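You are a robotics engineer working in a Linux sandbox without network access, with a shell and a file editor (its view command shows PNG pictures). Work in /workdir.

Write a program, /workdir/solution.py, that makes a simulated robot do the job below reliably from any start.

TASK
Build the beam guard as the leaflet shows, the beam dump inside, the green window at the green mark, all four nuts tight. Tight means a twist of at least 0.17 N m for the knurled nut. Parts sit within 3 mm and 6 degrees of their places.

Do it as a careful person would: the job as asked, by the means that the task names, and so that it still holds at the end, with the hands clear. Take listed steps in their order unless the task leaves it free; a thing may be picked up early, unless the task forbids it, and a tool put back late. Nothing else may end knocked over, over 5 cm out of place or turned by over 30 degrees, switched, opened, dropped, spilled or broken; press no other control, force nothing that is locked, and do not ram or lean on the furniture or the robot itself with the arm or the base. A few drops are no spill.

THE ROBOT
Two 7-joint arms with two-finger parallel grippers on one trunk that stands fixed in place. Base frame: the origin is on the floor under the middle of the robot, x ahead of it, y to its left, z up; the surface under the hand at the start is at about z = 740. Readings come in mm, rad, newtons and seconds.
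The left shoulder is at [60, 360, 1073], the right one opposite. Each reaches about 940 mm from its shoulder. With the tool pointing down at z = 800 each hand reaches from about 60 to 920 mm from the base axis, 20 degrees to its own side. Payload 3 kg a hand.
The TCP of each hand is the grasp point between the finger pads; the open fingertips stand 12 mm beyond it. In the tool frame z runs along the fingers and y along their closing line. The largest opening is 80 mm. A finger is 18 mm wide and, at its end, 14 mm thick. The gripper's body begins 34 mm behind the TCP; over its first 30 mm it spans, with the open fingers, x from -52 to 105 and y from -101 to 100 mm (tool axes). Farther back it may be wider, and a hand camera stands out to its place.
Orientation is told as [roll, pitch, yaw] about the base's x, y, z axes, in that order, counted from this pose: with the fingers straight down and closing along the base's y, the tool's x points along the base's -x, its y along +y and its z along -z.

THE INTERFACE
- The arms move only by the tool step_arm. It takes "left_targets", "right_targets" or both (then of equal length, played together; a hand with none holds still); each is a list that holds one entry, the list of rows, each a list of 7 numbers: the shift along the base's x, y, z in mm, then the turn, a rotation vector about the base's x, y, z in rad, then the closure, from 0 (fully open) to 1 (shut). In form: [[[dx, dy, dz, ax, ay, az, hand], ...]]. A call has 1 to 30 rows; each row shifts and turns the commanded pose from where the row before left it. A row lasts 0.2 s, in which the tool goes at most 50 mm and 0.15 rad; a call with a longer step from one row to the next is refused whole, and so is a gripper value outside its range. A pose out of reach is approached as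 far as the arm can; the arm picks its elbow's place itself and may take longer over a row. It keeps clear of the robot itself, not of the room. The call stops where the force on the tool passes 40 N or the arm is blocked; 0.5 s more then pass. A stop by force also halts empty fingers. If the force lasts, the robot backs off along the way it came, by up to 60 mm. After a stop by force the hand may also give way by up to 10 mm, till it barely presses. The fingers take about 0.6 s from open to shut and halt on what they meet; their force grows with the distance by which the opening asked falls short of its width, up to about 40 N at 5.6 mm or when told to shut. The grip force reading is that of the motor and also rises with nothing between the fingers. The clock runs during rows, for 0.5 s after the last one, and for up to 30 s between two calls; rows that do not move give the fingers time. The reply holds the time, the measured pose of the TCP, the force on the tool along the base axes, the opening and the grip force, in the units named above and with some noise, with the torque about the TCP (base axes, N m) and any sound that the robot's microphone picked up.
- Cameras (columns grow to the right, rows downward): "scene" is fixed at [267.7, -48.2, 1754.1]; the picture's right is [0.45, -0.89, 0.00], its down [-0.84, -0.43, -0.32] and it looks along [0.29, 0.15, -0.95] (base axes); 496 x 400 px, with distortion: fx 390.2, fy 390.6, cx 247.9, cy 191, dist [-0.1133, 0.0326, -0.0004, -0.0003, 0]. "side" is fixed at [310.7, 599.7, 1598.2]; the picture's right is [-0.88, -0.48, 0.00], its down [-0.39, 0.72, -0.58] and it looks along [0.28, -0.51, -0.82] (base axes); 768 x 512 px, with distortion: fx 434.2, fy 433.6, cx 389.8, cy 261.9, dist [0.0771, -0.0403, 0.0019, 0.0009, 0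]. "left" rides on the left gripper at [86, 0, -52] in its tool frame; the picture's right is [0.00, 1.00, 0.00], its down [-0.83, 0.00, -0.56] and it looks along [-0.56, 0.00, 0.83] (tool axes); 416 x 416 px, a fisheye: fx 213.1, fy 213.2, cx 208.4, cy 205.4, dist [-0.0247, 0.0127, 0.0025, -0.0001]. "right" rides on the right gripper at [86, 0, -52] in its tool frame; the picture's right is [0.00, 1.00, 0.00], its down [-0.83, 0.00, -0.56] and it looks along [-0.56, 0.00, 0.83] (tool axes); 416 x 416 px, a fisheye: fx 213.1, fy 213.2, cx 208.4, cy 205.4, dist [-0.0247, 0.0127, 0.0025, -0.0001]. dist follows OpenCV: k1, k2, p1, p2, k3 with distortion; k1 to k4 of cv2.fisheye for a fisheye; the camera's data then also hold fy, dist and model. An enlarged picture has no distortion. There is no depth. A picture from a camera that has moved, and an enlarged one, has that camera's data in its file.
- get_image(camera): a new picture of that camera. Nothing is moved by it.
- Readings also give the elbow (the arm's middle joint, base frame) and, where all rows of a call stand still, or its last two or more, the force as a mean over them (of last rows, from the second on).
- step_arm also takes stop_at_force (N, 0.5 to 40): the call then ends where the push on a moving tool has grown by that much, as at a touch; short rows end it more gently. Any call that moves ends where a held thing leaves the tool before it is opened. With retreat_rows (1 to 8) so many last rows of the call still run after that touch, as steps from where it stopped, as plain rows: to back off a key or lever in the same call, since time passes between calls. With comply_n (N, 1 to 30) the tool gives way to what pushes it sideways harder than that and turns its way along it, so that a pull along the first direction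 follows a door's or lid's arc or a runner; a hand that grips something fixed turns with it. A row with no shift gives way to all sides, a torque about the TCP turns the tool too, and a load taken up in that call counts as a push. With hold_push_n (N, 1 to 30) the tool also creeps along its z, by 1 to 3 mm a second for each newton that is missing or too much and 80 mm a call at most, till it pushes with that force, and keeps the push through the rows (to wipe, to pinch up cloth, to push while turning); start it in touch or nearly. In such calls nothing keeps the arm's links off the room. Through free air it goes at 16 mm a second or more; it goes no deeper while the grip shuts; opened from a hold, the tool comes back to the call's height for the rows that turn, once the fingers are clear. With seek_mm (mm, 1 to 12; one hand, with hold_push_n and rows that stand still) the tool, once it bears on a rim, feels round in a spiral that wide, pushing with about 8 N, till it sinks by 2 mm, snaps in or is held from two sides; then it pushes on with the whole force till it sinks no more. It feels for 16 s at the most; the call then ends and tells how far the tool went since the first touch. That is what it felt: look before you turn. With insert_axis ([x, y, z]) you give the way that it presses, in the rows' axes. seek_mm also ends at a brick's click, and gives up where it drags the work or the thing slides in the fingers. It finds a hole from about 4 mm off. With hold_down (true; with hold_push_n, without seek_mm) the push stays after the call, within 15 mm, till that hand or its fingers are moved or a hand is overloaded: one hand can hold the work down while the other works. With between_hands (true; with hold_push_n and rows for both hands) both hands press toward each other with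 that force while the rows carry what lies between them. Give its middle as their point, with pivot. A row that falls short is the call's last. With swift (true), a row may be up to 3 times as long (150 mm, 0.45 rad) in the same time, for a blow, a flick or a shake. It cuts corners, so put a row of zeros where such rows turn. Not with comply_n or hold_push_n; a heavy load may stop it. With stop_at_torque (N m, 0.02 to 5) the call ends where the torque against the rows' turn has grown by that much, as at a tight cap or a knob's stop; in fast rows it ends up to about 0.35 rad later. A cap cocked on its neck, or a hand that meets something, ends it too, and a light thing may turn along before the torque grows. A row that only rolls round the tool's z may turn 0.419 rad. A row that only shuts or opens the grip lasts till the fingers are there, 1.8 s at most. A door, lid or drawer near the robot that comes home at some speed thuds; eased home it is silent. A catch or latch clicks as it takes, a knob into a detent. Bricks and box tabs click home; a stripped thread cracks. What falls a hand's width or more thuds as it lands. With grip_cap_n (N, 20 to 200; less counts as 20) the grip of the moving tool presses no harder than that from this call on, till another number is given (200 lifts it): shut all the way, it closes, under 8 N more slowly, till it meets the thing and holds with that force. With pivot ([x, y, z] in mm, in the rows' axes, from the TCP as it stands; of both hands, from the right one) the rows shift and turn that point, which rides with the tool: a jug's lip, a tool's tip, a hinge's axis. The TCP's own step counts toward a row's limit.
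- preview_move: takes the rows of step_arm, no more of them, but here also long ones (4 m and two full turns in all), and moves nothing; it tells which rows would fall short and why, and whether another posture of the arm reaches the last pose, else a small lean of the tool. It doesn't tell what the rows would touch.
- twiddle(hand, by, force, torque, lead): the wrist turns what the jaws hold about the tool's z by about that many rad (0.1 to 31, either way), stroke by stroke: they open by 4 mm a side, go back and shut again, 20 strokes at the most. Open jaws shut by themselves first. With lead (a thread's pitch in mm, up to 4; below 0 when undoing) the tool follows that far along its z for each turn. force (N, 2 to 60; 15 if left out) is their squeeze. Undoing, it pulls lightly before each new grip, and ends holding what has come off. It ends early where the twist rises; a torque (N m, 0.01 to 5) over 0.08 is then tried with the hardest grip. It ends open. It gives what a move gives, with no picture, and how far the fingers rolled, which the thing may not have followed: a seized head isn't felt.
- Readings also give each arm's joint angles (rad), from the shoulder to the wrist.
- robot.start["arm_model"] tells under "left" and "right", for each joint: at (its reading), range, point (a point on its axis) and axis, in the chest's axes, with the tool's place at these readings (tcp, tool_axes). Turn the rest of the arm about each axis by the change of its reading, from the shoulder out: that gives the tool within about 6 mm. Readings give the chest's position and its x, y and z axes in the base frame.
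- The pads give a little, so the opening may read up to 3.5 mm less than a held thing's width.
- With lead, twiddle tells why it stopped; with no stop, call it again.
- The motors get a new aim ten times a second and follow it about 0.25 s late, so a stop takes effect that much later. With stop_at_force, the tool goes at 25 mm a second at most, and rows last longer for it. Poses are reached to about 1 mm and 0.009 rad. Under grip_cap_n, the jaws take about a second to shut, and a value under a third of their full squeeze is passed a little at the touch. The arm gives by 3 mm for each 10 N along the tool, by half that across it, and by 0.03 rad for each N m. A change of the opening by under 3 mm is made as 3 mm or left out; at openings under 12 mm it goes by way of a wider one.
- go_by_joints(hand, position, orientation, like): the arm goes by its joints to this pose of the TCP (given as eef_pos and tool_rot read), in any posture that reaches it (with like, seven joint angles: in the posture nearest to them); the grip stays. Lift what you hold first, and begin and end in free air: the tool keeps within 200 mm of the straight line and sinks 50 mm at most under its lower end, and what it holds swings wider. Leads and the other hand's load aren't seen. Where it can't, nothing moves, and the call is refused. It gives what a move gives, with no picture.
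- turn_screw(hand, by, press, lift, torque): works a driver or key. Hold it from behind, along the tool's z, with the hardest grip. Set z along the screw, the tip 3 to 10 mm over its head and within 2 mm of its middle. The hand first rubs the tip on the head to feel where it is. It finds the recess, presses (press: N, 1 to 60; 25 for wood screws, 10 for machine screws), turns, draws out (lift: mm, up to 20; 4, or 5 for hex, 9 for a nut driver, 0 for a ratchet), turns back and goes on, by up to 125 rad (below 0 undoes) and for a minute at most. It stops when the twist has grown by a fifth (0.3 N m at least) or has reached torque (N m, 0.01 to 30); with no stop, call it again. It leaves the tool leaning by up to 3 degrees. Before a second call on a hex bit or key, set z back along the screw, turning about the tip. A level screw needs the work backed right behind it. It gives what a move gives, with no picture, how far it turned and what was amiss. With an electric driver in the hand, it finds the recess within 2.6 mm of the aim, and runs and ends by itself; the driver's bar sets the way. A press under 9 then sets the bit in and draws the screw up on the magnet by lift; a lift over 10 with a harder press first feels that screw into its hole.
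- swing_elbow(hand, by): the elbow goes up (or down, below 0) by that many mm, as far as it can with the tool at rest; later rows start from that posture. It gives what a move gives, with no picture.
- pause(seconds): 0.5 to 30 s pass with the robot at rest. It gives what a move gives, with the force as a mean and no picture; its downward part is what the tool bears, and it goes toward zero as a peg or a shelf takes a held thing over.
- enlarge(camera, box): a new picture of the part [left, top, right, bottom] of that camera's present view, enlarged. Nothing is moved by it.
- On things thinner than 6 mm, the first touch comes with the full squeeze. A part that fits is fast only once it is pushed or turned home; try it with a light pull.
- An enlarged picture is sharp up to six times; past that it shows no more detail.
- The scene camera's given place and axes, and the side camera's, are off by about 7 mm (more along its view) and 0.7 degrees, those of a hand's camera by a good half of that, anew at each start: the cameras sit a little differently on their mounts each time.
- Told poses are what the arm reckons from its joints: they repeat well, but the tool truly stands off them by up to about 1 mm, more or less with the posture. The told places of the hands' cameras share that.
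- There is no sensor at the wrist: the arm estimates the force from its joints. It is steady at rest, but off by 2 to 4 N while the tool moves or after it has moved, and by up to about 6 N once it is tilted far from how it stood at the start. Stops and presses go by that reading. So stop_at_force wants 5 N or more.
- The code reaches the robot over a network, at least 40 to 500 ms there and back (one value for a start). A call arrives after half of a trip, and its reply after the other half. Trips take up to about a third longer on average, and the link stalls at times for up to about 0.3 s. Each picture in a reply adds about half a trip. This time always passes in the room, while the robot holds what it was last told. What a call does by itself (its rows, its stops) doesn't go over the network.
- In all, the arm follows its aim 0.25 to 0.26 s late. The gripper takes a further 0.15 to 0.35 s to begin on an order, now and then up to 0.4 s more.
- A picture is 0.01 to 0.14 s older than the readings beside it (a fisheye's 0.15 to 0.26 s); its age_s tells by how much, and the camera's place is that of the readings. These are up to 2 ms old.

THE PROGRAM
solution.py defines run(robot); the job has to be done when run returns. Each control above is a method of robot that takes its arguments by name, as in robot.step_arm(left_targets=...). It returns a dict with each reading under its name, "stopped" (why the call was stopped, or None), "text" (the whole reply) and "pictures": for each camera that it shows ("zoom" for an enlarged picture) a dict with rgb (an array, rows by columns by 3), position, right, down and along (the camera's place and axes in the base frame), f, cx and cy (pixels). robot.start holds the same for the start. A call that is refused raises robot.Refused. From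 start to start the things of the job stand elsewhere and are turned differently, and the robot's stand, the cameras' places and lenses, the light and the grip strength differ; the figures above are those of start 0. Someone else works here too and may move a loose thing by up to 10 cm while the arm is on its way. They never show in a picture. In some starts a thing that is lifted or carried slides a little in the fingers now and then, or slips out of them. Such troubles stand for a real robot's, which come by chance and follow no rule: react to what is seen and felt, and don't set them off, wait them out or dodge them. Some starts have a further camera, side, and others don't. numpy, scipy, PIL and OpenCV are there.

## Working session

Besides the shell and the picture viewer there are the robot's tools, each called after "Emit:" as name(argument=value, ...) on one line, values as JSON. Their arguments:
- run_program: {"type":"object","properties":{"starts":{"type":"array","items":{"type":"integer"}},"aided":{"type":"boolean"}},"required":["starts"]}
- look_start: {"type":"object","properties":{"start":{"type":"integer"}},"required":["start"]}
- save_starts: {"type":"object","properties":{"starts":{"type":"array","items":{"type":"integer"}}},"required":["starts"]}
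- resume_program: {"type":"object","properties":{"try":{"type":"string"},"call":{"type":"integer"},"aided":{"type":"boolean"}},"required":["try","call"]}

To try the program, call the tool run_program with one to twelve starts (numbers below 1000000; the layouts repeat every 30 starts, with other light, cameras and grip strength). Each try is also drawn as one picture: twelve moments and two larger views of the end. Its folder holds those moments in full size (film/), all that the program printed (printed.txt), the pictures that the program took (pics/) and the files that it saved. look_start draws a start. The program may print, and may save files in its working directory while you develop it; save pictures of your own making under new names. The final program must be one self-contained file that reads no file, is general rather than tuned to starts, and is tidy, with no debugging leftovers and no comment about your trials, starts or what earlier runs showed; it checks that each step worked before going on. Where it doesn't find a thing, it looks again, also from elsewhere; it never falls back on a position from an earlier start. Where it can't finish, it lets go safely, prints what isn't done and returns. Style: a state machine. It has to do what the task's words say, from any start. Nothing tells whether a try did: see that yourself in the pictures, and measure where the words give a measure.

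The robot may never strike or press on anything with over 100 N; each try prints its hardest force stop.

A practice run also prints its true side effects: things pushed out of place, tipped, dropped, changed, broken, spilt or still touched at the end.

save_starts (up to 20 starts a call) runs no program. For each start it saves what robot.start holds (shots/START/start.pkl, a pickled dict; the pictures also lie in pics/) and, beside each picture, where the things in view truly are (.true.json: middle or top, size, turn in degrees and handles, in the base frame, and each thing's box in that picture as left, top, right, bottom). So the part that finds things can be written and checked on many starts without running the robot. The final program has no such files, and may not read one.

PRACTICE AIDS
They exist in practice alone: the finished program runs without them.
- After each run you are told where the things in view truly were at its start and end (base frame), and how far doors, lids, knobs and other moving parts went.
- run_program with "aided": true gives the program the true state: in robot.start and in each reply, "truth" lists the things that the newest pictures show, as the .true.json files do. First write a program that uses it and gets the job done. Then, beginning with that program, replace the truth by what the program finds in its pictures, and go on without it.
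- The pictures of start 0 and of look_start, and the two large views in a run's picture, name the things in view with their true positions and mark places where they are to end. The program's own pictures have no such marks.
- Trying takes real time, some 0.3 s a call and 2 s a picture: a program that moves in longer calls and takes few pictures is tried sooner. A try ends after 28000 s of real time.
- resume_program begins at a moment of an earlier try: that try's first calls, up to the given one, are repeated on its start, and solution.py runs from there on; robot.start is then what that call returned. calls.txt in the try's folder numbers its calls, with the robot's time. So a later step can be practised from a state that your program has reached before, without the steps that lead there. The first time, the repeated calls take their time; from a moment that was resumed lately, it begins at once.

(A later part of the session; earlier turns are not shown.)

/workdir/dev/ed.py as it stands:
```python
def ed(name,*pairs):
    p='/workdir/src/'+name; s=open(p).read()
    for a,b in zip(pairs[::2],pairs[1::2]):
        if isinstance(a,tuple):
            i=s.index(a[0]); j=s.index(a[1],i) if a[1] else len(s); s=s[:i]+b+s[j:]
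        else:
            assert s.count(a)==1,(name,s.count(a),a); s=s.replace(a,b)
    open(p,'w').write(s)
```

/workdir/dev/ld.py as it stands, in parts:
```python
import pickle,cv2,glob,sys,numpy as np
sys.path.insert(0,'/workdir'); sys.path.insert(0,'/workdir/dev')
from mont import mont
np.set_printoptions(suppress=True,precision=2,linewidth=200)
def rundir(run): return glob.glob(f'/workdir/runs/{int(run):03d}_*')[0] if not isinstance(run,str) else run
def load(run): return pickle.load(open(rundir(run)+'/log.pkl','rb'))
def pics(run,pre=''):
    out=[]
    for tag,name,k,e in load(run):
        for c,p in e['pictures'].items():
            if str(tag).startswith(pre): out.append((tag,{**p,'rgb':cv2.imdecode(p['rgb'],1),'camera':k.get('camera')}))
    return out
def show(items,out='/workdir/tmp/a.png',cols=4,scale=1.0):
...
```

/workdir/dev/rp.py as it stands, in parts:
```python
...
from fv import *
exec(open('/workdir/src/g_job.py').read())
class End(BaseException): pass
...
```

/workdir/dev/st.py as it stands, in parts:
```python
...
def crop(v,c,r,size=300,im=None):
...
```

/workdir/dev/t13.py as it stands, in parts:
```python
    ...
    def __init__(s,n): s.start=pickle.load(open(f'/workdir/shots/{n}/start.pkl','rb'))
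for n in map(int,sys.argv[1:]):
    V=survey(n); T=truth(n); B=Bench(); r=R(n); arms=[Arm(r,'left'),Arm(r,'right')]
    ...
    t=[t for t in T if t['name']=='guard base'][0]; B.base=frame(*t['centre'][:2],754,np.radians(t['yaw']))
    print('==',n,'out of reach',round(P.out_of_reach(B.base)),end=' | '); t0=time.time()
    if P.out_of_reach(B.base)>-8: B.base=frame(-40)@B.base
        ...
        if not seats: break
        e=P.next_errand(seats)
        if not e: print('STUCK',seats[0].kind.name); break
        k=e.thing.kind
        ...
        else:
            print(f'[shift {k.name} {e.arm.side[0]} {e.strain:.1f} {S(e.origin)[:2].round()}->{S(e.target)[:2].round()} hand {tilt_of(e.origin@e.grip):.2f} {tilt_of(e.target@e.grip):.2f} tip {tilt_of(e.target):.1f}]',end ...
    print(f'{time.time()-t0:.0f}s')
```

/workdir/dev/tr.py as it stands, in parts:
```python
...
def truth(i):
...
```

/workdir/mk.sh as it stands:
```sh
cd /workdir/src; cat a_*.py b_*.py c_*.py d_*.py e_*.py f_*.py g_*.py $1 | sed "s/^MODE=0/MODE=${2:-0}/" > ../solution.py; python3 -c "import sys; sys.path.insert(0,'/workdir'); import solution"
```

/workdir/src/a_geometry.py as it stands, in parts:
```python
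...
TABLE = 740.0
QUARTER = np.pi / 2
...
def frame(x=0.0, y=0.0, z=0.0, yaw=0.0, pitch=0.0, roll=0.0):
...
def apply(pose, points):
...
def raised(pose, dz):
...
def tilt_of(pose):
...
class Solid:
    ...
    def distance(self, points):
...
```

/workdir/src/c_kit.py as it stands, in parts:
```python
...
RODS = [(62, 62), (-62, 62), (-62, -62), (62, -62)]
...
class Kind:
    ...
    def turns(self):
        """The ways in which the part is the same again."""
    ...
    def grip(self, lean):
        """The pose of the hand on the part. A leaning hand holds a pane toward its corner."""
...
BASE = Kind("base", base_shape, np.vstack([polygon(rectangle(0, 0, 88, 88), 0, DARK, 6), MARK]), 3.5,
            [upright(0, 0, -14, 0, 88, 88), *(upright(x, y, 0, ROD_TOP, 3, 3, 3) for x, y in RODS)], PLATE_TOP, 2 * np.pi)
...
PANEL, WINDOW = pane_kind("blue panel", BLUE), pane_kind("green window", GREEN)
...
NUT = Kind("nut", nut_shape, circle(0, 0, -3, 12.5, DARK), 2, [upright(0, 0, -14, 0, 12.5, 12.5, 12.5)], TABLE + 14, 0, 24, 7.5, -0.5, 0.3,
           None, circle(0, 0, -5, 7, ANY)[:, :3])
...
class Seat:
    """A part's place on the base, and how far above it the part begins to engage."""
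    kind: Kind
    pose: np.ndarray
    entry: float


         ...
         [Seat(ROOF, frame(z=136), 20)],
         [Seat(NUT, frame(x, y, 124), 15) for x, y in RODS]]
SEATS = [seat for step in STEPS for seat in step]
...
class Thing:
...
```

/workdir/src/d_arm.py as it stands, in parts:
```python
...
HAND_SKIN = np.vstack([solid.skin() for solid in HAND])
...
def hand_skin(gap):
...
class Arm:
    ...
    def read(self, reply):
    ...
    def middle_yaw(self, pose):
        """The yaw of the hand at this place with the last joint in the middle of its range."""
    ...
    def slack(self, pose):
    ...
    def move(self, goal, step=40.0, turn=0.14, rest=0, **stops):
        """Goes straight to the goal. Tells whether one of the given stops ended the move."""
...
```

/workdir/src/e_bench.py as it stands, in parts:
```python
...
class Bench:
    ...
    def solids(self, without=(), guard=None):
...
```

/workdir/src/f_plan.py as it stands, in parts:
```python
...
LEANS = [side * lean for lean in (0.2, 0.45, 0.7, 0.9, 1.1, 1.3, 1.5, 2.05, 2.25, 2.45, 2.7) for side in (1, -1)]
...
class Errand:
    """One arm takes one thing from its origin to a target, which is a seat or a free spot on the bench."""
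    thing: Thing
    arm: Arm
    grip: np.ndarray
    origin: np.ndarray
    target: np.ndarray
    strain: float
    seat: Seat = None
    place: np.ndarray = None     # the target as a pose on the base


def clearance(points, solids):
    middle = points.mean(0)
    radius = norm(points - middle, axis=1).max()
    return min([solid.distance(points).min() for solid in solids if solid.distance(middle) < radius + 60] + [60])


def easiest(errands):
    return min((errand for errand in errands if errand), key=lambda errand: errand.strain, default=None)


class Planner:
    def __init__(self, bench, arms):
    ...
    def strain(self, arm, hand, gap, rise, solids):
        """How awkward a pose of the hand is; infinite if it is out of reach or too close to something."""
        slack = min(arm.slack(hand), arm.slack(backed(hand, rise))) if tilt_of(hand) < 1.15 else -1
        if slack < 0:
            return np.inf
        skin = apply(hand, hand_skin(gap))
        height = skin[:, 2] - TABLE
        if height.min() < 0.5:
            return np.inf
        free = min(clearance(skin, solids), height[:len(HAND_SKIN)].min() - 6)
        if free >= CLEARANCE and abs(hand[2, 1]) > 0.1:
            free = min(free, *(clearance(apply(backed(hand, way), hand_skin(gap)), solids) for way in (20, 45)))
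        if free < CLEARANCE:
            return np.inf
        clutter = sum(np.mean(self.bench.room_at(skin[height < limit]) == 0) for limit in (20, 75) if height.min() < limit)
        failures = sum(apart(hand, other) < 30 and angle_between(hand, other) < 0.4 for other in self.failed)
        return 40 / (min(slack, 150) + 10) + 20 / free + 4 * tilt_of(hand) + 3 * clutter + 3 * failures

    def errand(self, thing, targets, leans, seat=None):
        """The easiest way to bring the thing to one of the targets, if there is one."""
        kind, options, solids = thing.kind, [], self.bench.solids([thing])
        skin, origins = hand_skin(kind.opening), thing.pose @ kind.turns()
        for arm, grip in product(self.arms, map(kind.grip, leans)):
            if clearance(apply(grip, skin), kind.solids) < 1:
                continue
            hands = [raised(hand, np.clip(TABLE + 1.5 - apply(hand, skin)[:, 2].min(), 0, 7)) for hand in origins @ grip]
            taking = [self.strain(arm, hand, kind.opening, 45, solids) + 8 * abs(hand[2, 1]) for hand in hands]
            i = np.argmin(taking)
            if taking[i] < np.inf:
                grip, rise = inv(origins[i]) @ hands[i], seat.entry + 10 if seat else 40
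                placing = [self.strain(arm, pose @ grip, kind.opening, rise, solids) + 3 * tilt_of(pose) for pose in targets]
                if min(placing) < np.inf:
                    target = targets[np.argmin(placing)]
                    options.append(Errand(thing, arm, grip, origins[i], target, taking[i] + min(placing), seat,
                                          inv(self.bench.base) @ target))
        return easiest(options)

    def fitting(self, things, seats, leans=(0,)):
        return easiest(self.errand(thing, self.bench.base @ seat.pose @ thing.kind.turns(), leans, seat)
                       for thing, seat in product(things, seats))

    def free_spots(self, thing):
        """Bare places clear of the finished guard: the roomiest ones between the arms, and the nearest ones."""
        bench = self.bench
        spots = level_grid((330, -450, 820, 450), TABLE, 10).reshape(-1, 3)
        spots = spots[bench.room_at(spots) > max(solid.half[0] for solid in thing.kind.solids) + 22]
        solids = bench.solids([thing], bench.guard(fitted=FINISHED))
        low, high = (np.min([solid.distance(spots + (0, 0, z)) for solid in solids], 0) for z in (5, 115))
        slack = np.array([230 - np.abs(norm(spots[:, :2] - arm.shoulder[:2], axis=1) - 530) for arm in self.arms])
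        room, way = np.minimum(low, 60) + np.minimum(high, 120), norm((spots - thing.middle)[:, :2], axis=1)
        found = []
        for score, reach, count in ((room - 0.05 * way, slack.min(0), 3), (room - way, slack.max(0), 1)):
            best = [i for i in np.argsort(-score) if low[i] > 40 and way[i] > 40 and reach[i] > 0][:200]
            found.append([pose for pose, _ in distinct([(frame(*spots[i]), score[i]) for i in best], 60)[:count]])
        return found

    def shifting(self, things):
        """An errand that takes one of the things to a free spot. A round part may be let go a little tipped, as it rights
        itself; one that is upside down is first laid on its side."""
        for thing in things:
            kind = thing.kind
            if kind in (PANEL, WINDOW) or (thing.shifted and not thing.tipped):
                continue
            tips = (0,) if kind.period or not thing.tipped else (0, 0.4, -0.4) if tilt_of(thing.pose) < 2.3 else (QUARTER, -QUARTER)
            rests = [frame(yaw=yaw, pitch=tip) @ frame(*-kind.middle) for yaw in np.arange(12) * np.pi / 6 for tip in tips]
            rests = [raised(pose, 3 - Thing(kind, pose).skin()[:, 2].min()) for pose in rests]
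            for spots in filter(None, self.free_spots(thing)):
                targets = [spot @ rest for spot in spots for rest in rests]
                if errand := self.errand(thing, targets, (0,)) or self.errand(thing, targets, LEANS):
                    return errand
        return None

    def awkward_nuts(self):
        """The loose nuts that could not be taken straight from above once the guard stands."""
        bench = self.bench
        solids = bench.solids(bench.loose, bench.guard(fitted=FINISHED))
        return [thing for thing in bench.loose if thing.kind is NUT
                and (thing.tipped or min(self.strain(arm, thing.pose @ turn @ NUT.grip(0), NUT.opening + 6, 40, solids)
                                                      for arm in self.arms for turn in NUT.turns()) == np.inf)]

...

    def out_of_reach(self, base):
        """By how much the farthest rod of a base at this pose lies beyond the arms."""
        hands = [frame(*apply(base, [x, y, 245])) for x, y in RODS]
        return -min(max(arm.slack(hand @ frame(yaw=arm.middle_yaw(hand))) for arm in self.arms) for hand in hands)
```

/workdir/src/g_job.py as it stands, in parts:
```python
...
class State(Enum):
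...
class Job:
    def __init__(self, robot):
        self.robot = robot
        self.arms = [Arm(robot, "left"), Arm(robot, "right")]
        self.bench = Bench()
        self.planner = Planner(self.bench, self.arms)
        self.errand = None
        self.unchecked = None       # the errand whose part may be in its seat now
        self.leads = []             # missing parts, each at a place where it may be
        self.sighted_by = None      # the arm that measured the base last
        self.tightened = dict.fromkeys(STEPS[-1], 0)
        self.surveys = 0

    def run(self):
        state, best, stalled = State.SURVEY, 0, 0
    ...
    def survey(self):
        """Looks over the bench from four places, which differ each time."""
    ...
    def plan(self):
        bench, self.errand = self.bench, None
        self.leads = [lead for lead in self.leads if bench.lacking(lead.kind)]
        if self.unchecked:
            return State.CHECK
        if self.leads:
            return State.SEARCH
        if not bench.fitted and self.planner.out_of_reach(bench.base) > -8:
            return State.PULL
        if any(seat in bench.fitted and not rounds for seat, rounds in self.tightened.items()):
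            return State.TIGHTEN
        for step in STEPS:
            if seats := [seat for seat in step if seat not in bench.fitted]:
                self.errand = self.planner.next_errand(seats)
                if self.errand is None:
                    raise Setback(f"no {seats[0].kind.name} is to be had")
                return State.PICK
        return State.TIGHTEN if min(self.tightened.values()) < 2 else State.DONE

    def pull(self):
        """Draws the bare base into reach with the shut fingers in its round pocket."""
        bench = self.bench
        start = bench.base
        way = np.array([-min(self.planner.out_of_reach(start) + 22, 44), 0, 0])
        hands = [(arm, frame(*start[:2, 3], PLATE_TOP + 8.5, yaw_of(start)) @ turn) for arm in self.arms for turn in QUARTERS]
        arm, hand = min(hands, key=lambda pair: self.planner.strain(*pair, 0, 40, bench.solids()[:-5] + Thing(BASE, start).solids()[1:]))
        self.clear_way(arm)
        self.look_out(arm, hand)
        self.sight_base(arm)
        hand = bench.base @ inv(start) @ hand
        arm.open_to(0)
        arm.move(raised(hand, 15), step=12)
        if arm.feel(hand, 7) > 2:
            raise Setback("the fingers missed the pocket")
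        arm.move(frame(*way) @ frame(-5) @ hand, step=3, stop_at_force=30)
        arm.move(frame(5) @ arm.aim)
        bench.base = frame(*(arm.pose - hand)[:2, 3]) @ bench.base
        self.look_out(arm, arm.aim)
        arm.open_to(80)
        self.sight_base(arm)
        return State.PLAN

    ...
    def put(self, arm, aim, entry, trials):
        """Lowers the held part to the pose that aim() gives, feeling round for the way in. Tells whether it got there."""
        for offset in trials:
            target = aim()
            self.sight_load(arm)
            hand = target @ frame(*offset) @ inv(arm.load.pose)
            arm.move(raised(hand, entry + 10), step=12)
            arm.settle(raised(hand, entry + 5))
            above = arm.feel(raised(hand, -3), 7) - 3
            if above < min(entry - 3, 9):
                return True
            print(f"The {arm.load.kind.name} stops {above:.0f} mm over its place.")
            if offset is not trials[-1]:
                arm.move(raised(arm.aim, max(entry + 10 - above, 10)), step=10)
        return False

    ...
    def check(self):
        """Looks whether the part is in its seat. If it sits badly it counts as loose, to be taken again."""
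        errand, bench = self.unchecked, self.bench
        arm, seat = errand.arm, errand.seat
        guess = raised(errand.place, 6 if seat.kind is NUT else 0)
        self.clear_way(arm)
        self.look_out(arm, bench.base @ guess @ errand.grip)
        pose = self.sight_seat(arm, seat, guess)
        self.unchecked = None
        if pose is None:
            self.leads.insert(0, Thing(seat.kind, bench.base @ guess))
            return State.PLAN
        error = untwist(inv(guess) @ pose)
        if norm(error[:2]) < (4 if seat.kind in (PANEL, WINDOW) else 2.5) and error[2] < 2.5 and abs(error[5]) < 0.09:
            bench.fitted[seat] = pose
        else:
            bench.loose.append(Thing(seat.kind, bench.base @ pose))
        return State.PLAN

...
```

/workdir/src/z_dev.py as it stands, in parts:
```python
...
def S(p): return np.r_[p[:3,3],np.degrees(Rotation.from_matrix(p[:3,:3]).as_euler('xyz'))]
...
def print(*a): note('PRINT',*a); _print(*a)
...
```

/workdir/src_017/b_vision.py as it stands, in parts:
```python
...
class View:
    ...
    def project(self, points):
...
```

```bash
cd /workdir/dev; timeout 300 python3 -u -m cProfile -s cumtime t13.py 2 2>&1 | head -40 | cut -c1-400
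```

```text
== 2 out of reach -125 | [shift nut l 5.3 [412.  91.]->[ 360. -290.] hand 0.00 0.00 tip 0.0], [shift nut r 11.6 [426. 168.]->[328. 179.] hand 0.29 0.30 tip 0.4], ml, sl, sr, sl, sl, er, er, el, or, ol, [shift nut r 7.5 [412.   7.]->[370. -80.] hand 0.20 0.20 tip 0.0], [shift nut l 8.4 [412.  49.]->[ 400. -160.] hand 0.00 0.00 tip 0.0], STUCK nut
62s
         17593240 function calls (17406003 primitive calls) in 82.612 seconds

   Ordered by: cumulative time

   ncalls  tottime  percall  cumtime  percall filename:lineno(function)
    425/1    0.020    0.000   82.974   82.974 {built-in method builtins.exec}
        1    0.001    0.001   82.974   82.974 t13.py:1(<module>)
       15    0.001    0.000   62.391    4.159 <string>:122(next_errand)
    40532    0.286    0.000   58.577    0.001 <string>:36(strain)
203498/33081    0.073    0.000   57.581    0.002 {built-in method builtins.min}
      169    0.232    0.001   55.345    0.327 <string>:54(errand)
    18769    1.164    0.000   52.217    0.003 <string>:21(clearance)
       30    0.000    0.000   50.723    1.691 <string>:73(fitting)
   199/40    0.001    0.000   50.723    1.268 <string>:27(easiest)
   343/95    0.000    0.000   50.723    0.534 <string>:28(<genexpr>)
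      189    0.005    0.000   50.723    0.268 <string>:74(<genexpr>)
   598802   30.313    0.000   47.536    0.000 <string>:96(distance)
   870350    4.449    0.000   19.962    0.000 _linalg.py:2623(norm)
  1144304   18.233    0.000   18.233    0.000 {method 'reduce' of 'numpy.ufunc' objects}
        1    0.001    0.001   13.839   13.839 <string>:206(find_parts)
       24    0.005    0.000   11.332    0.472 <string>:195(sightings)
       32    2.831    0.088   10.385    0.325 <string>:190(scan)
      327    0.024    0.000    8.675    0.027 <string>:160(fit)
     2632    1.074    0.000    7.839    0.003 <string>:116(match_edges)
       15    0.000    0.000    6.851    0.457 <string>:108(awkward_nuts)
     2842    0.016    0.000    6.846    0.002 <string>:113(<genexpr>)
     4032    0.015    0.000    5.524    0.001 _backend.py:18(__ua_function__)
     4032    0.027    0.000    5.495    0.001 _basic_backend.py:52(_execute_nD)
     4032    0.026    0.000    5.461    0.001 basic.py:126(c2cn)
     4032    5.239    0.001    5.239    0.001 {built-in method scipy.fft._pocketfft.pypocketfft.c2c}
       32    0.001    0.000    4.815    0.150 <string>:92(shifting)
        1    0.000    0.000    3.321    3.321 <string>:184(find_base)
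     2284    0.002    0.000    3.165    0.001 _basic_backend.py:126(fft2)
     2284    0.004    0.000    3.162    0.001 _basic_backend.py:113(fftn)
   173996    2.581    0.000    2.675    0.000 <string>:41(apply)
       14    0.001    0.000    2.504    0.179 <string>:35(measure)
    56616    0.092    0.000    2.470    0.000 <string>:55(slack)
    37250    0.277    0.000    2.370    0.000 _methods.py:117(_mean)
```

```bash
cd /workdir/dev; cat > /tmp/e4.py <<'EOF'
from ed import ed
ed('f_plan.py',
('''def clearance(points''','''def easiest'''),
'''def clearance(points, solids):
    """The least distance between the points and the solids, up to 30."""
    low, high, least = points.min(0), points.max(0), 30
    for solid in solids:
        middle, extent = solid.pose[:3, 3], np.abs(solid.pose[:3, :3]) @ solid.half + least
        if (low < middle + extent).all() and (middle - extent < high).all():
            least = solid.distance(points[points[:, 2] < middle[2] + extent[2]]).min(initial=least)
    return least


''',
'''self.bench.base @ seat.pose @ thing.kind.turns()''','''self.bench.base @ raised(seat.pose, seat.thread) @ thing.kind.turns()''')
ed('c_kit.py','''    """A part's place on the base, and how far above it the part begins to engage."""
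    kind: Kind
    pose: np.ndarray
    entry: float
''','''    """A part's place on the base."""
    kind: Kind
    pose: np.ndarray
    entry: float             # how far the part slides down from where it begins to engage
    thread: float = 0.0      # how far it is then screwed on
''','frame(x, y, 124), 15)','frame(x, y, 124), 9, 6)')
ed('g_job.py','min(entry - 3, 9)','min(entry / 2, 9)',
'''        arm, seat = errand.arm, errand.seat
        guess = raised(errand.place, 6 if seat.kind is NUT else 0)
''','''        arm, seat, guess = errand.arm, errand.seat, errand.place
''')
EOF
PYTHONPATH=. python3 /tmp/e4.py; sh ../mk.sh z_dev.py 4; (timeout 550 python3 -u t13.py 2 7 9 11 12 > /tmp/a.txt &  timeout 550 python3 -u t13.py 15 17 23 26 5 > /tmp/b.txt; wait); cat /tmp/a.txt /tmp/b.txt
```

```text
== 2 out of reach -125 | [shift nut l 5.4 [412.  91.]->[ 360. -290.] hand 0.00 0.00 tip 0.0], [shift nut r 11.6 [426. 168.]->[328. 179.] hand 0.29 0.30 tip 0.4], ml, sl, sr, sl, sl, er, er, el, or, ol, ul [21, 21], ur [21, 21], ur [21, 21], ul [21, 21], 7s
== 7 out of reach -119 | mr, sl, sr, sl, sl, er, er, STUCK blue panel
2s
== 9 out of reach -146 | [shift nut r 5.6 [353. 136.]->[327. 220.] hand 0.42 0.05 tip 0.4], ml, sl, sr, sl, sr, er, el, el, or, ol, ul [21, 21], ur [21, 21], ur [21, 21], ul [21, 21], 5s
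== 11 out of reach -123 | ml, sl, sl, sl, sl, er, er, er, or, or, ul [21, 21], ul [21, 21], ul [21, 21], STUCK nut
10s
== 12 out of reach 29 | ml, sr, sl, sr, sl, er, er, er, or, ol, ur [21, 21], ul [21, 21], STUCK nut
32s
== 15 out of reach -80 | [shift nut l 3.0 [ 490. -175.]->[ 400. -170.] hand 0.00 0.00 tip 0.0], [shift beam dump l 7.9 [714. 128.]->[ 450. -240.] hand 0.20 0.20 tip 0.0], mr, sl, sr, sl, [shift post r 13.2 [ 889. -201.]->[ 430. -300.] hand 1.10 1.10 tip 0.0], sr, er, er, er, or, ol, ul [21, 21], ur [21, 21], ur [21, 21], ul [21, 21], 7s
== 17 out of reach -151 | [shift nut r 8.4 [ 418. -158.]->[333. 190.] hand 0.11 0.30 tip 0.4], ml, sl, sr, sr, sl, er, er, er, or, ol, ur [21, 21], ul [21, 21], ul [21, 21], ul [21, 21], 4s
== 23 out of reach -148 | [shift post l 2.4 [677.  93.]->[ 380. -210.] hand 0.00 0.00 tip 0.0], ml, sl, sl, sr, sr, er, er, er, or, ol, ur [21, 21], ul [21, 21], ul [21, 21], ul [21, 21], 6s
== 26 out of reach -110 | [shift nut r 4.0 [446. -69.]->[370.  30.] hand 0.00 0.00 tip 0.0], mr, sl, sr, sl, sr, er, er, er, or, ol, ur [21, 21], ur [21, 21], ul [21, 21], ur [21, 21], 5s
== 5 out of reach -65 | ml, sl, sr, sr, sr, er, er, er, or, ol, ul [21, 21], ur [21, 21], ur [21, 21], ul [21, 21], 7s
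```

```bash
cd /workdir/dev; cat > t24.py <<'EOF'
exec(open('t13.py').read().replace("if not e: print('STUCK',seats[0].kind.name); break","if not e: dbg(B,P,seats,V); break").replace("for n in map","""
def dbg(B,P,seats,V):
    print('STUCK',seats[0].kind.name,S(B.base),[S(B.base@s.pose)[:2].round() for s in seats])
    print([(t.kind.name,S(t.pose).round()) for t in B.loose])
    for t in B.loose:
        if t.kind is seats[0].kind:
            sol=B.solids([t])
            for a in P.arms:
                H=t.pose@t.kind.turns()@t.kind.grip(0); G=B.base@raised(seats[0].pose,seats[0].thread)@t.kind.turns()@t.kind.grip(0)
                print(a.side,'take',round(min(P.strain(a,h,t.kind.opening,45,sol) for h in H),1),'slack',round(max(a.slack(h) for h in H)),'place',round(min(P.strain(a,h,t.kind.opening,45,sol) for h in G),1),'slack',round(max(a.slack(h) for h in G)),round(max(a.slack(raised(h,seats[0].entry+10)) for h in G)))
for n in map"""))
EOF
python3 t24.py 7 11 12
```

```text
== 7 out of reach -119 | mr, sl, sr, sl, sl, er, er, STUCK blue panel [ 581. -114.  754.    0.    0.  -90.] [array([581., -52.])]
[('green window', array([ 526., -285.,  850.,    0.,    0.,  -90.])), ('roof', array([439., 165., 771.,   0.,   0., -70.])), ('nut', array([309., -46., 754.,   0.,   0., 165.])), ('nut', array([ 443., -105.,  754.,    0.,    0.,  -92.])), ('nut', array([288.,  12., 754.,   0.,   0., -32.])), ('nut', array([ 370., -240.,  765.,    0.,    0.,  177.]))]
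2s
== 11 out of reach -123 | ml, sl, sl, sl, sl, er, er, er, or, or, ul [21, 21], ul [21, 21], ul [21, 21], STUCK nut [546. -30. 754.   0.   0.  38.] [array([633., -41.])]
[('nut', array([409., -58., 750., 180.,  87., 175.]))]
left take inf slack -24 place 2.7 slack 94 94
right take inf slack 52 place 2.6 slack 138 137
9s
== 12 out of reach 29 | ml, sr, sl, sr, sl, er, er, er, or, ol, ur [21, 21], ul [21, 21], STUCK nut [690. -42. 754.   0.   0.  -3.] [array([755.,  17.]), array([ 749., -107.])]
[('nut', array([ 593.,  -74.,  754.,    0.,    0., -150.])), ('nut', array([599., -13., 754.,   0.,   0., -77.]))]
left take inf slack 96 place 3.9 slack 18 18
right take inf slack 177 place 6.1 slack 3 2
left take inf slack 128 place 3.9 slack 18 18
right take inf slack 142 place 6.1 slack 3 2
35s
```

```bash
cd /workdir/dev; cat > t25.py <<'EOF'
from st import *
out=[]
for n,c,r in((7,(526,-285,790),170),(11,(409,-58,750),110),(12,(680,-42,750),200)):
    V=survey(n); V=sorted(V,key=lambda v:norm(v.project(np.array([c],float))[0]-np.array(v.log.shape[1::-1])/2))
    out+=[(str(n),crop(v,c,r,400)) for v in V[:2]]
    print(n,[(t['name'],np.round(t['centre']).astype(int).tolist(),round(t['tilt'])) for t in truth(n) if norm(np.array(t['centre'][:2])-c[:2])<r])
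show(out,cols=3)
EOF
python3 t25.py; grep -n "def show" -A8 ld.py
```

```text
7 [('guard panel', [610, -285, 798], 0), ('guard panel', [484, -285, 798], 0), ('guard panel', [568, -285, 798], 0), ('laser window', [526, -285, 798], 0), ('slotted post', [396, -303, 795], 0), ('slotted post', [454, -401, 795], 0), ('knurled nut', [370, -240, 756], 7)]
11 [('knurled nut', [390, 11, 755], 0), ('knurled nut', [402, -57, 752], 90)]
12 [('guard base', [730, -42, 809], 0), ('beam dump', [741, 107, 758], 0), ('guard panel', [716, -238, 798], 0), ('slotted post', [578, 53, 795], 0), ('knurled nut', [599, -13, 747], 0), ('knurled nut', [593, -74, 747], 0)]
13:def show(items,out='/workdir/tmp/a.png',cols=4,scale=1.0):
14-    ims=[]
15-    for tag,p in items:
16-        im=np.ascontiguousarray((p['rgb'] if isinstance(p,dict) else p)[...,::-1]).copy()
17-        if scale!=1: im=cv2.resize(im,None,fx=scale,fy=scale,interpolation=cv2.INTER_CUBIC if scale>1 else cv2.INTER_AREA)
18-        cv2.putText(im,str(tag),(3,14),0,0.45,(0,255,255),1); ims.append(im)
19-    mont(ims,out,cols)
```

View /workdir/tmp/a.png

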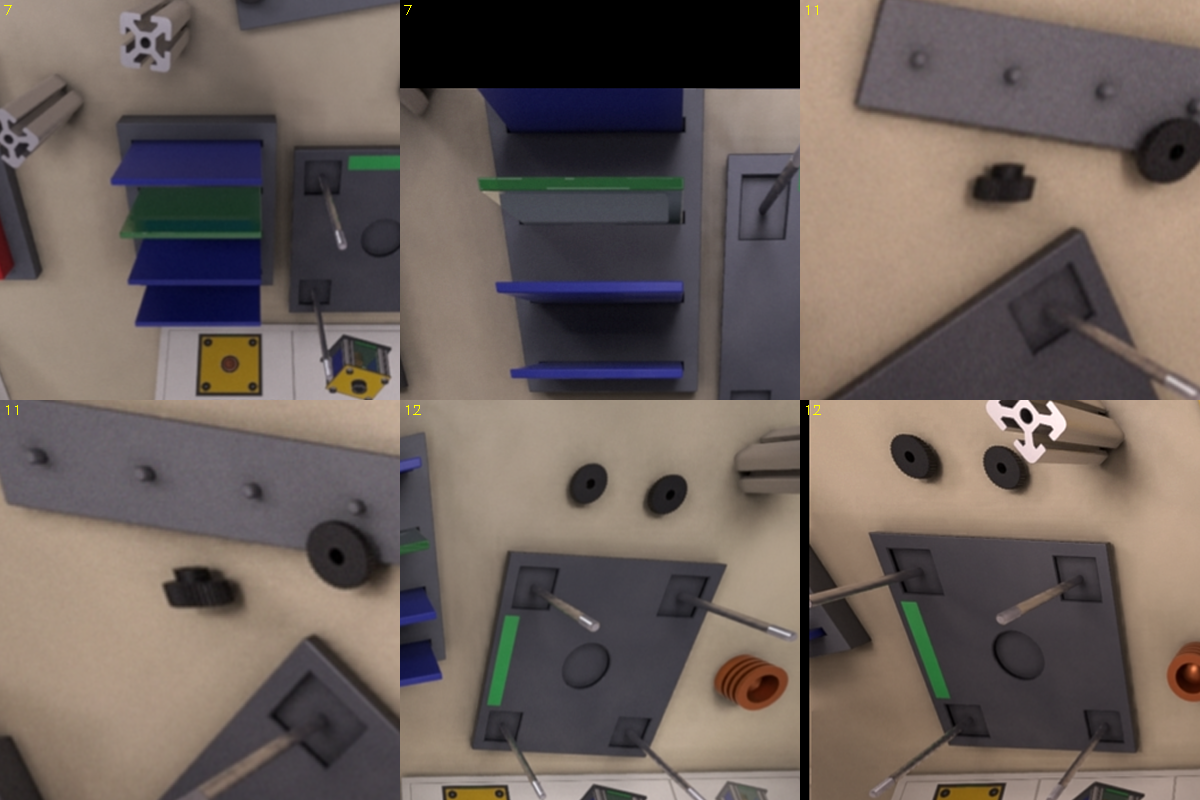

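```bash
cd /workdir/dev; cat > /tmp/e5.py <<'EOF'
from ed import ed
ed('f_plan.py',
'''def easiest(errands):''','''def sunk(hand, gap):
    """By how much the hand is too low over the bench."""
    height = hand_skin(gap) @ hand[2, :3] + hand[2, 3] - TABLE
    return max(1.5 - height.min(), 11 - height[:len(HAND_SKIN)].min(), 0)


def easiest(errands):''',
'''        if slack < 0:
            return np.inf
        skin = apply(hand, hand_skin(gap))
        height = skin[:, 2] - TABLE
        if height.min() < 0.5:
            return np.inf
        free = min(clearance(skin, solids), height[:len(HAND_SKIN)].min() - 6)
''','''        if slack < 0 or sunk(hand, gap) > 0.5:
            return np.inf
        skin = apply(hand, hand_skin(gap))
        free, height = clearance(skin, solids), skin[:, 2] - TABLE
''',
('''        skin, origins = hand_skin''','''    def fitting'''),
'''        gap, origins = kind.opening, thing.pose @ kind.turns()
        rise, hover = (seat.entry + 10, 0) if seat else (40, 0 if kind.period else 25)
        for arm, grip in product(self.arms, map(kind.grip, leans)):
            if clearance(apply(grip, hand_skin(gap)), kind.solids) < 1:
                continue
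            hands = [raised(hand, min(sunk(hand, gap), 7 if kind is NUT else 3)) for hand in origins @ grip]
            taking = [self.strain(arm, hand, gap, 45, solids) + 8 * abs(hand[2, 1]) for hand in hands]
            i = np.argmin(taking)
            if taking[i] < np.inf:
                grip = inv(origins[i]) @ hands[i]
                lifts = [min(sunk(pose @ grip, gap), hover) for pose in targets]
                placing = [self.strain(arm, raised(pose @ grip, lift), gap, rise, solids) + 3 * tilt_of(pose) + 0.15 * lift
                           for pose, lift in zip(targets, lifts)]
                j = np.argmin(placing)
                target = raised(targets[j], lifts[j])
                options.append(Errand(thing, arm, grip, origins[i], target, taking[i] + placing[j], seat, inv(self.bench.base) @ target))
        return easiest(options)

''',
'''    seat: Seat = None
    place: np.ndarray = None     #''','''    seat: Seat
    place: np.ndarray        #''',
'''(errand for errand in errands if errand)''','''(errand for errand in errands if errand and errand.strain < np.inf)''',
'''A round part may be let go a little tipped, as it rights
        itself; one that''','''A round part may be let go a little tipped or raised, as
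        it rights itself; one that''',
'(0, 0.4, -0.4)','(0, 0.3, -0.3)',
('''    def out_of_reach''',None),
'''    def pull_needed(self):
        """How far the base has to come nearer for the arms to reach its farthest rod."""
        hands = [frame(*apply(self.bench.base, [x, y, 245])) for x, y in RODS]
        slack = min(max(arm.slack(hand @ frame(yaw=arm.middle_yaw(hand))) for arm in self.arms) for hand in hands)
        return min(22 - slack, 44) if slack < 8 else 0

    def in_front_of_base(self, distance):
        solids = Thing(BASE, frame(-distance) @ self.bench.base).solids()
        return [thing for thing in self.bench.loose if clearance(thing.skin(), solids) < 8]


''')
ed('g_job.py',
'''        if not bench.fitted and self.planner.out_of_reach(bench.base) > -8:
            return State.PULL
''','''        if not self.pulled and not bench.fitted and (distance := self.planner.pull_needed()):
            self.errand = self.planner.shifting(self.planner.in_front_of_base(distance))
            return State.PICK if self.errand else State.PULL
''',
'''        self.surveys = 0
''','''        self.surveys = 0
        self.pulled = False
''',
'''        start = bench.base
        way = np.array([-min(self.planner.out_of_reach(start) + 22, 44), 0, 0])
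''','''        start, distance = bench.base, self.planner.pull_needed()
''',
'''        arm.move(frame(*way) @ frame(-5) @ hand, step=3, stop_at_force=30)
''','''        self.pulled = True
        arm.move(frame(-distance - 5) @ hand, step=3, stop_at_force=30)
''')
EOF
PYTHONPATH=. python3 /tmp/e5.py; sed -i "s/round(P.out_of_reach(B.base))/round(P.pull_needed())/; /P.out_of_reach(B.base)>-8/d; s/        e=P.next_errand(seats)/        e=None\n        if i<6 and (d:=P.pull_needed()) and not B.fitted and not hasattr(B,'pulled'):\n            e=P.shifting(P.in_front_of_base(d))\n            if not e: B.base=frame(-d)@B.base; B.pulled=1; print('PULL',end=' ')\n        e=e or P.next_errand(seats)/; s/tip {tilt_of(e.target):.1f}/tip {tilt_of(e.target):.1f} z {e.target[2,3]-k.top:.0f}/" t13.py; sh ../mk.sh z_dev.py 4; (timeout 550 python3 -u t13.py 2 9 11 12 > /tmp/a.txt &  timeout 550 python3 -u t13.py 15 17 23 26 > /tmp/b.txt; wait); cat /tmp/a.txt /tmp/b.txt
```

```text
== 2 out of reach 0 | [shift nut l 5.4 [412.  91.]->[ 360. -290.] hand 0.00 0.00 tip 0.0 z 3], [shift nut r 11.8 [426. 168.]->[328. 180.] hand 0.29 0.40 tip 0.3 z 6], ml, sl, sr, sl, sl, er, er, el, or, ol, ul [21, 21], ur [21, 21], ur [21, 21], ul [21, 21], 7s
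== 9 out of reach 0 | [shift nut r 5.7 [353. 136.]->[332. 220.] hand 0.17 0.40 tip 0.3 z 6], ml, sl, sr, sl, sr, er, el, el, or, ol, ul [21, 21], ur [21, 21], ur [21, 21], ul [21, 21], 7s
== 11 out of reach 0 | ml, sl, sl, sl, sl, er, er, er, or, or, ul [21, 21], ul [21, 21], ul [21, 21], STUCK nut
10s
== 12 out of reach 44 | [shift post r 1.9 [578.  53.]->[450. 170.] hand 0.00 0.00 tip 0.0 z 3], [shift nut r 3.6 [593. -74.]->[560.  60.] hand 0.00 0.00 tip 0.0 z 3], [shift nut r 2.5 [599. -13.]->[560. -30.] hand 0.00 0.00 tip 0.0 z 3], PULL ml, sr, sl, sr, sl, er, er, er, or, ol, ur [21, 21], ul [21, 21], ur [0, 21], ul [21, 21], 6s
== 15 out of reach 0 | [shift nut l 3.0 [ 490. -175.]->[ 400. -170.] hand 0.00 0.00 tip 0.0 z 3], [shift beam dump l 7.9 [714. 128.]->[ 450. -240.] hand 0.20 0.20 tip 0.0 z 3], mr, sl, sr, sl, [shift post r 12.7 [ 889. -201.]->[ 430. -300.] hand 1.10 1.10 tip 0.0 z 3], sr, er, er, er, or, ol, ul [21, 21], ur [21, 21], ur [21, 21], ul [21, 21], 8s
== 17 out of reach 0 | [shift nut r 8.5 [ 418. -158.]->[332. 190.] hand 0.11 0.40 tip 0.3 z 6], ml, sl, sr, sr, sl, er, er, er, or, ol, ur [21, 21], ul [21, 21], ul [21, 21], ul [21, 21], 6s
== 23 out of reach 0 | [shift post l 2.4 [677.  93.]->[ 380. -210.] hand 0.00 0.00 tip 0.0 z 3], ml, sl, sl, sr, sr, er, er, er, or, ol, ur [21, 21], ul [21, 21], ul [21, 21], ul [21, 21], 7s
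== 26 out of reach 0 | [shift nut r 4.0 [446. -69.]->[370.  30.] hand 0.00 0.00 tip 0.0 z 3], mr, sl, sr, sl, sr, er, er, er, or, ol, ur [21, 21], ur [21, 21], ul [21, 21], ur [21, 21], 5s
```

```bash
cd /workdir/dev; cat > /tmp/e6.py <<'EOF'
from ed import ed
ed('f_plan.py',
'''    def free_spots(self, thing):''','''    def free_spots(self, thing, radius):''',
'''> max(solid.half[0] for solid in thing.kind.solids) + 22]''','''> radius + 20]''',
'low[i] > 40 and','low[i] > radius + 25 and',
('''    def shifting(self''','''    def awkward_nuts'''),
'''    def resting(self, thing, tips):
        """An errand that takes the thing to a free spot and lets it go there, tipped by one of these angles."""
        kind = thing.kind
        rests = [Thing(kind, frame(yaw=yaw, pitch=tip) @ frame(*-kind.middle)) for yaw in np.arange(12) * np.pi / 6 for tip in tips]
        poses = [raised(rest.pose, 3 - rest.skin()[:, 2].min()) for rest in rests]
        for spots in filter(None, self.free_spots(thing, np.abs(rests[0].skin()[:, :2]).max())):
            targets = [spot @ pose for spot in spots for pose in poses]
            if errand := self.errand(thing, targets, (0,)) or self.errand(thing, targets, LEANS):
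                return errand
        return None

    def shifting(self, things):
        """An errand that stands one of the things on a free spot, or else lays it there on its side to be stood up later.
        A round part may be let go a little tipped or raised, as it rights itself."""
        for thing in things:
            if thing.kind in (PANEL, WINDOW) or (thing.shifted and not thing.tipped):
                continue
            errand = self.resting(thing, (0, 0.3, -0.3) if thing.tipped and not thing.kind.period else (0,))
            if not errand and thing.tipped and (not thing.shifted or tilt_of(thing.pose) > 2.3):
                errand = self.resting(thing, (QUARTER, -QUARTER))
            if errand:
                return errand
        return None

''')
EOF
PYTHONPATH=. python3 /tmp/e6.py; sed -i "s/e.thing.pose=frame(\*e.target\[:2,3\],k.top,yaw_of(e.target))/e.thing.pose=frame(*e.target[:2,3],k.top,yaw_of(e.target)) if tilt_of(e.target)<.5 else raised(e.target,-3)/" t13.py; sh ../mk.sh z_dev.py 4; python3 t13.py 11
```

```text
== 11 out of reach 0 | [shift nut l 13.4 [409. -58.]->[336.  84.] hand 0.43 0.48 tip 1.6 z 2], [shift nut r 12.2 [336.  84.]->[372.  90.] hand 0.27 1.00 tip 0.3 z 24], ml, sl, sl, sl, sl, er, er, er, or, or, ul [21, 21], ur [21, 21], ul [21, 21], ul [21, 21], 7s<sys>:0: UserWarning: Gimbal lock detected. Setting third angle to zero since it is not possible to uniquely determine all angles.
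```

```bash
cd /workdir; sh mk.sh z_dev.py 0; cd dev; timeout 280 python3 rp.py 017_start0 2>&1 | tail -5
```

```text
017_start0 end 21
```

Emit:
run_program(starts=[2,7,11,12])

```text
start 2: the program ran to its end; ended at 1863 s after 1250 calls; force stops 0; side effects: none; picture: runs/018_start2/film.png
truly, at the start (base frame, mm): guard base middle [546.0, 67.0, 809.0], turned -86.0 degrees; beam dump middle [596.0, 378.0, 758.0], turned 13.0 degrees; guard panel middle [617.0, -178.0, 798.0], turned -93.0 degrees; guard panel middle [491.0, -172.0, 798.0], turned -93.0 degrees; guard panel middle [575.0, -176.0, 798.0], turned -93.0 degrees; laser window middle [533.0, -174.0, 798.0], turned -93.0 degrees; slotted post middle [340.0, 47.0, 795.0], turned -19.0 degrees; slotted post middle [430.0, -171.0, 795.0], turned -29.0 degrees; slotted post middle [380.0, -51.0, 795.0], turned -3.0 degrees; slotted post middle [663.0, 276.0, 795.0], turned -102.0 degrees; guard roof middle [446.0, 297.0, 755.0], turned 91.0 degrees; knurled nut middle [426.0, 160.0, 751.0], turned -168.0 degrees; knurled nut middle [412.0, 91.0, 755.0], turned -90.0 degrees; knurled nut middle [412.0, 49.0, 755.0], turned -90.0 degrees; knurled nut middle [412.0, 7.0, 755.0], turned -90.0 degrees; panel rack middle [554.0, -175.0, 753.0], turned -93.0 degrees
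truly, at the end (base frame, mm): guard base middle [546.0, 67.0, 809.0], turned -87.0 degrees; beam dump middle [546.0, 67.0, 766.0], turned -149.0 degrees; guard panel middle [550.0, 4.0, 806.0], turned -177.0 degrees; guard panel middle [607.0, 71.0, 806.0], turned -87.0 degrees; guard panel middle [544.0, 129.0, 806.0], turned -177.0 degrees; laser window middle [484.0, 64.0, 806.0], turned -87.0 degrees; slotted post middle [487.0, 1.0, 804.0], turned -86.0 degrees; slotted post middle [611.0, 8.0, 804.0], turned 4.0 degrees; slotted post middle [604.0, 132.0, 804.0], turned -87.0 degrees; slotted post middle [480.0, 125.0, 804.0], turned -177.0 degrees; guard roof middle [546.0, 67.0, 874.0], turned 4.0 degrees; knurled nut middle [611.0, 8.0, 871.0], turned -32.0 degrees; knurled nut middle [487.0, 1.0, 871.0], turned 126.0 degrees; knurled nut middle [604.0, 132.0, 871.0], turned 49.0 degrees; knurled nut middle [480.0, 125.0, 871.0], turned -74.0 degrees; clamp bar middle [436.0, -600.0, 761.0], turned -90.0 degrees
PLAN: no blue panel is to be had
PLAN: no green window is to be had
The roof stops 19 mm over its place.
The roof stops 19 mm over its place.
The roof stops 20 mm over its place.
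The roof stops 19 mm over its place.
The nut is not where it was seen.
The nut stops 7 mm over its place.
The beam guard is built and its nuts are tight.

start 7: the program ran to its end; ended at 1994 s after 1372 calls; force stops 0; side effects: none; picture: runs/018_start7/film.png
truly, at the start (base frame, mm): guard base middle [581.0, -114.0, 809.0], turned -90.0 degrees; beam dump middle [627.0, 50.0, 758.0], turned 37.0 degrees; guard panel middle [610.0, -285.0, 798.0], turned -90.0 degrees; guard panel middle [484.0, -285.0, 798.0], turned -90.0 degrees; guard panel middle [568.0, -285.0, 798.0], turned -90.0 degrees; laser window middle [526.0, -285.0, 798.0], turned -90.0 degrees; slotted post middle [396.0, -303.0, 795.0], turned 173.0 degrees; slotted post middle [431.0, -6.0, 795.0], turned 41.0 degrees; slotted post middle [454.0, -401.0, 795.0], turned 44.0 degrees; slotted post middle [556.0, 18.0, 795.0], turned -114.0 degrees; guard roof middle [439.0, 165.0, 755.0], turned -70.0 degrees; knurled nut middle [288.0, 12.0, 747.0], turned -32.0 degrees; knurled nut middle [309.0, -46.0, 747.0], turned 165.0 degrees; knurled nut middle [370.0, -240.0, 756.0], turned 177.0 degrees; knurled nut middle [443.0, -105.0, 747.0], turned -92.0 degrees; end stop middle [517.0, -480.0, 767.0], turned 0.0 degrees
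truly, at the end (base frame, mm): guard base middle [580.0, -114.0, 809.0], turned -90.0 degrees; beam dump middle [579.0, -114.0, 766.0], turned 52.0 degrees; guard panel middle [581.0, -177.0, 806.0], turned 180.0 degrees; guard panel middle [642.0, -115.0, 806.0], turned -90.0 degrees; guard panel middle [581.0, -52.0, 806.0], turned 180.0 degrees; laser window middle [517.0, -114.0, 806.0], turned -90.0 degrees; slotted post middle [642.0, -53.0, 804.0], turned -179.0 degrees; slotted post middle [518.0, -52.0, 804.0], turned -2.0 degrees; slotted post middle [517.0, -176.0, 804.0], turned 1.0 degrees; slotted post middle [642.0, -176.0, 804.0], turned 179.0 degrees; guard roof middle [579.0, -115.0, 874.0], turned -90.0 degrees; knurled nut middle [518.0, -52.0, 871.0], turned -139.0 degrees; knurled nut middle [526.0, 8.0, 747.0], turned -124.0 degrees; knurled nut middle [518.0, -176.0, 871.0], turned 57.0 degrees; knurled nut middle [642.0, -177.0, 871.0], turned 8.0 degrees; vee block middle [463.0, -569.0, 762.0], turned 0.0 degrees
PLAN: no blue panel is to be had
INSERT: the nut has slipped out
solution.py:1114: UserWarning: Gimbal lock detected. Setting third angle to zero since it is not possible to uniquely determine all angles.
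  state = getattr(self, state.name.lower())()
PICK: the hand met something on its way down
The nut stops 8 mm over its place.
The nut stops 8 mm over its place.
The nut stops 8 mm over its place.
The nut stops 8 mm over its place.
The nut stops 7 mm over its place.
The nut stops 8 mm over its place.
The nut stops 7 mm over its place.
The nut stops 7 mm over its place.
The nut stops 8 mm over its place.
The nut stops 7 mm over its place.
INSERT: the nut does not go in
PLAN: no nut is to be had
PLAN: no nut is to be had
PLAN: no nut is to be had
PLAN: no nut is to be had
PLAN: no nut is to be had
PLAN: no nut is to be had
PLAN: no nut is to be had
PLAN: no nut is to be had
PLAN: no nut is to be had
PLAN: no nut is to be had
Not done: nut not fitted

start 11: the program ran to its end; ended at 1755 s after 979 calls; force stops 0; side effects: none; picture: runs/018_start11/film.png
truly, at the start (base frame, mm): guard base middle [546.0, -30.0, 809.0], turned 38.0 degrees; beam dump middle [533.0, 265.0, 758.0], turned -99.0 degrees; guard panel middle [614.0, -236.0, 798.0], turned -88.0 degrees; guard panel middle [488.0, -241.0, 798.0], turned -88.0 degrees; guard panel middle [572.0, -238.0, 798.0], turned -88.0 degrees; laser window middle [530.0, -239.0, 798.0], turned -88.0 degrees; slotted post middle [385.0, -316.0, 795.0], turned 103.0 degrees; slotted post middle [413.0, -243.0, 795.0], turned 155.0 degrees; slotted post middle [278.0, -108.0, 795.0], turned -126.0 degrees; slotted post middle [536.0, 165.0, 795.0], turned -10.0 degrees; guard roof middle [370.0, 224.0, 755.0], turned 73.0 degrees; knurled nut middle [285.0, -21.0, 747.0], turned -161.0 degrees; knurled nut middle [390.0, 11.0, 755.0], turned -31.0 degrees; knurled nut middle [402.0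, -57.0, 752.0], turned 91.0 degrees; knurled nut middle [342.0, -191.0, 747.0], turned -104.0 degrees; end stop middle [517.0, -430.0, 767.0], turned 0.0 degrees
truly, at the end (base frame, mm): guard base middle [545.0, -29.0, 809.0], turned 38.0 degrees; beam dump middle [546.0, -29.0, 766.0], turned -32.0 degrees; guard panel middle [497.0, -69.0, 806.0], turned -52.0 degrees; guard panel middle [593.0, 9.0, 806.0], turned -52.0 degrees; guard panel middle [507.0, 20.0, 806.0], turned -142.0 degrees; laser window middle [583.0, -79.0, 806.0], turned -142.0 degrees; slotted post middle [632.0, -40.0, 804.0], turned 128.0 degrees; slotted post middle [535.0, -116.0, 804.0], turned 127.0 degrees; slotted post middle [556.0, 57.0, 804.0], turned 128.0 degrees; slotted post middle [458.0, -19.0, 804.0], turned -51.0 degrees; guard roof middle [545.0, -29.0, 874.0], turned 38.0 degrees; knurled nut middle [556.0, 58.0, 871.0], turned 4.0 degrees; knurled nut middle [535.0, -117.0, 871.0], turned 175.0 degrees; knurled nut middle [351.0, 90.0, 753.0], turned 104.0 degrees; knurled nut middle [458.0, -19.0, 871.0], turned 124.0 degrees; spacer sleeve middle [340.0, -580.0, 761.0], turned -90.0 degrees
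solution.py:1114: UserWarning: Gimbal lock detected. Setting third angle to zero since it is not possible to uniquely determine all angles.
  state = getattr(self, state.name.lower())()
The nut is not where it was seen.
The nut stops 7 mm over its place.
The nut stops 8 mm over its place.
The nut stops 7 mm over its place.
PLAN: no nut is to be had
PLAN: no nut is to be had
PLAN: no nut is to be had
Not done: nut not fitted

start 12: the program ran to its end; ended at 2592 s after 1464 calls; force stops 0; side effects: none; picture: runs/018_start12/film.png
truly, at the start (base frame, mm): guard base middle [730.0, -42.0, 809.0], turned -3.0 degrees; beam dump middle [741.0, 107.0, 758.0], turned 6.0 degrees; guard panel middle [716.0, -238.0, 798.0], turned -79.0 degrees; guard panel middle [592.0, -262.0, 798.0], turned -79.0 degrees; guard panel middle [675.0, -246.0, 798.0], turned -79.0 degrees; laser window middle [633.0, -254.0, 798.0], turned -79.0 degrees; slotted post middle [488.0, -153.0, 795.0], turned 106.0 degrees; slotted post middle [433.0, -27.0, 795.0], turned -79.0 degrees; slotted post middle [496.0, -294.0, 795.0], turned 84.0 degrees; slotted post middle [578.0, 53.0, 795.0], turned -145.0 degrees; guard roof middle [583.0, 219.0, 755.0], turned 21.0 degrees; knurled nut middle [440.0, 92.0, 747.0], turned -5.0 degrees; knurled nut middle [599.0, -13.0, 747.0], turned -77.0 degrees; knurled nut middle [437.0, -103.0, 747.0], turned -106.0 degrees; knurled nut middle [593.0, -74.0, 747.0], turned -150.0 degrees; panel rack middle [654.0, -250.0, 753.0], turned -79.0 degrees
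truly, at the end (base frame, mm): guard base middle [697.0, -42.0, 809.0], turned -3.0 degrees; beam dump middle [697.0, -43.0, 766.0], turned 68.0 degrees; guard panel middle [702.0, 20.0, 806.0], turned 177.0 degrees; guard panel middle [636.0, -39.0, 806.0], turned -93.0 degrees; guard panel middle [760.0, -45.0, 806.0], turned -93.0 degrees; laser window middle [696.0, -104.0, 806.0], turned -2.0 degrees; slotted post middle [632.0, -101.0, 804.0], turned 86.0 degrees; slotted post middle [639.0, 23.0, 804.0], turned 177.0 degrees; slotted post middle [763.0, 16.0, 804.0], turned -2.0 degrees; slotted post middle [756.0, -108.0, 804.0], turned 176.0 degrees; guard roof middle [698.0, -42.0, 874.0], turned -3.0 degrees; knurled nut middle [632.0, -101.0, 871.0], turned -65.0 degrees; knurled nut middle [763.0, 16.0, 877.0], turned 116.0 degrees; knurled nut middle [639.0, 23.0, 871.0], turned 8.0 degrees; knurled nut middle [756.0, -108.0, 871.0], turned -126.0 degrees; spacer sleeve middle [490.0, -580.0, 761.0], turned -90.0 degrees
PULL: the base is not where it was seen
PICK: the post has slipped out
The roof stops 20 mm over its place.
The roof stops 20 mm over its place.
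The roof stops 20 mm over its place.
The roof stops 20 mm over its place.
The nut stops 9 mm over its place.
The nut stops 9 mm over its place.
The nut stops 10 mm over its place.
The nut stops 10 mm over its place.
The nut stops 9 mm over its place.
The nut stops 10 mm over its place.
The nut stops 9 mm over its place.
The nut stops 10 mm over its place.
The nut stops 9 mm over its place.
The nut stops 9 mm over its place.
INSERT: the nut does not go in
TIGHTEN: the base is not where it was seen
TIGHTEN: the base is not where it was seen
TIGHTEN: the base is not where it was seen
TIGHTEN: the base is not where it was seen
TIGHTEN: the base is not where it was seen
TIGHTEN: the base is not where it was seen
TIGHTEN: the base is not where it was seen
TIGHTEN: the base is not where it was seen
TIGHTEN: the base is not where it was seen
TIGHTEN: the base is not where it was seen
Not done: nut not tight
```

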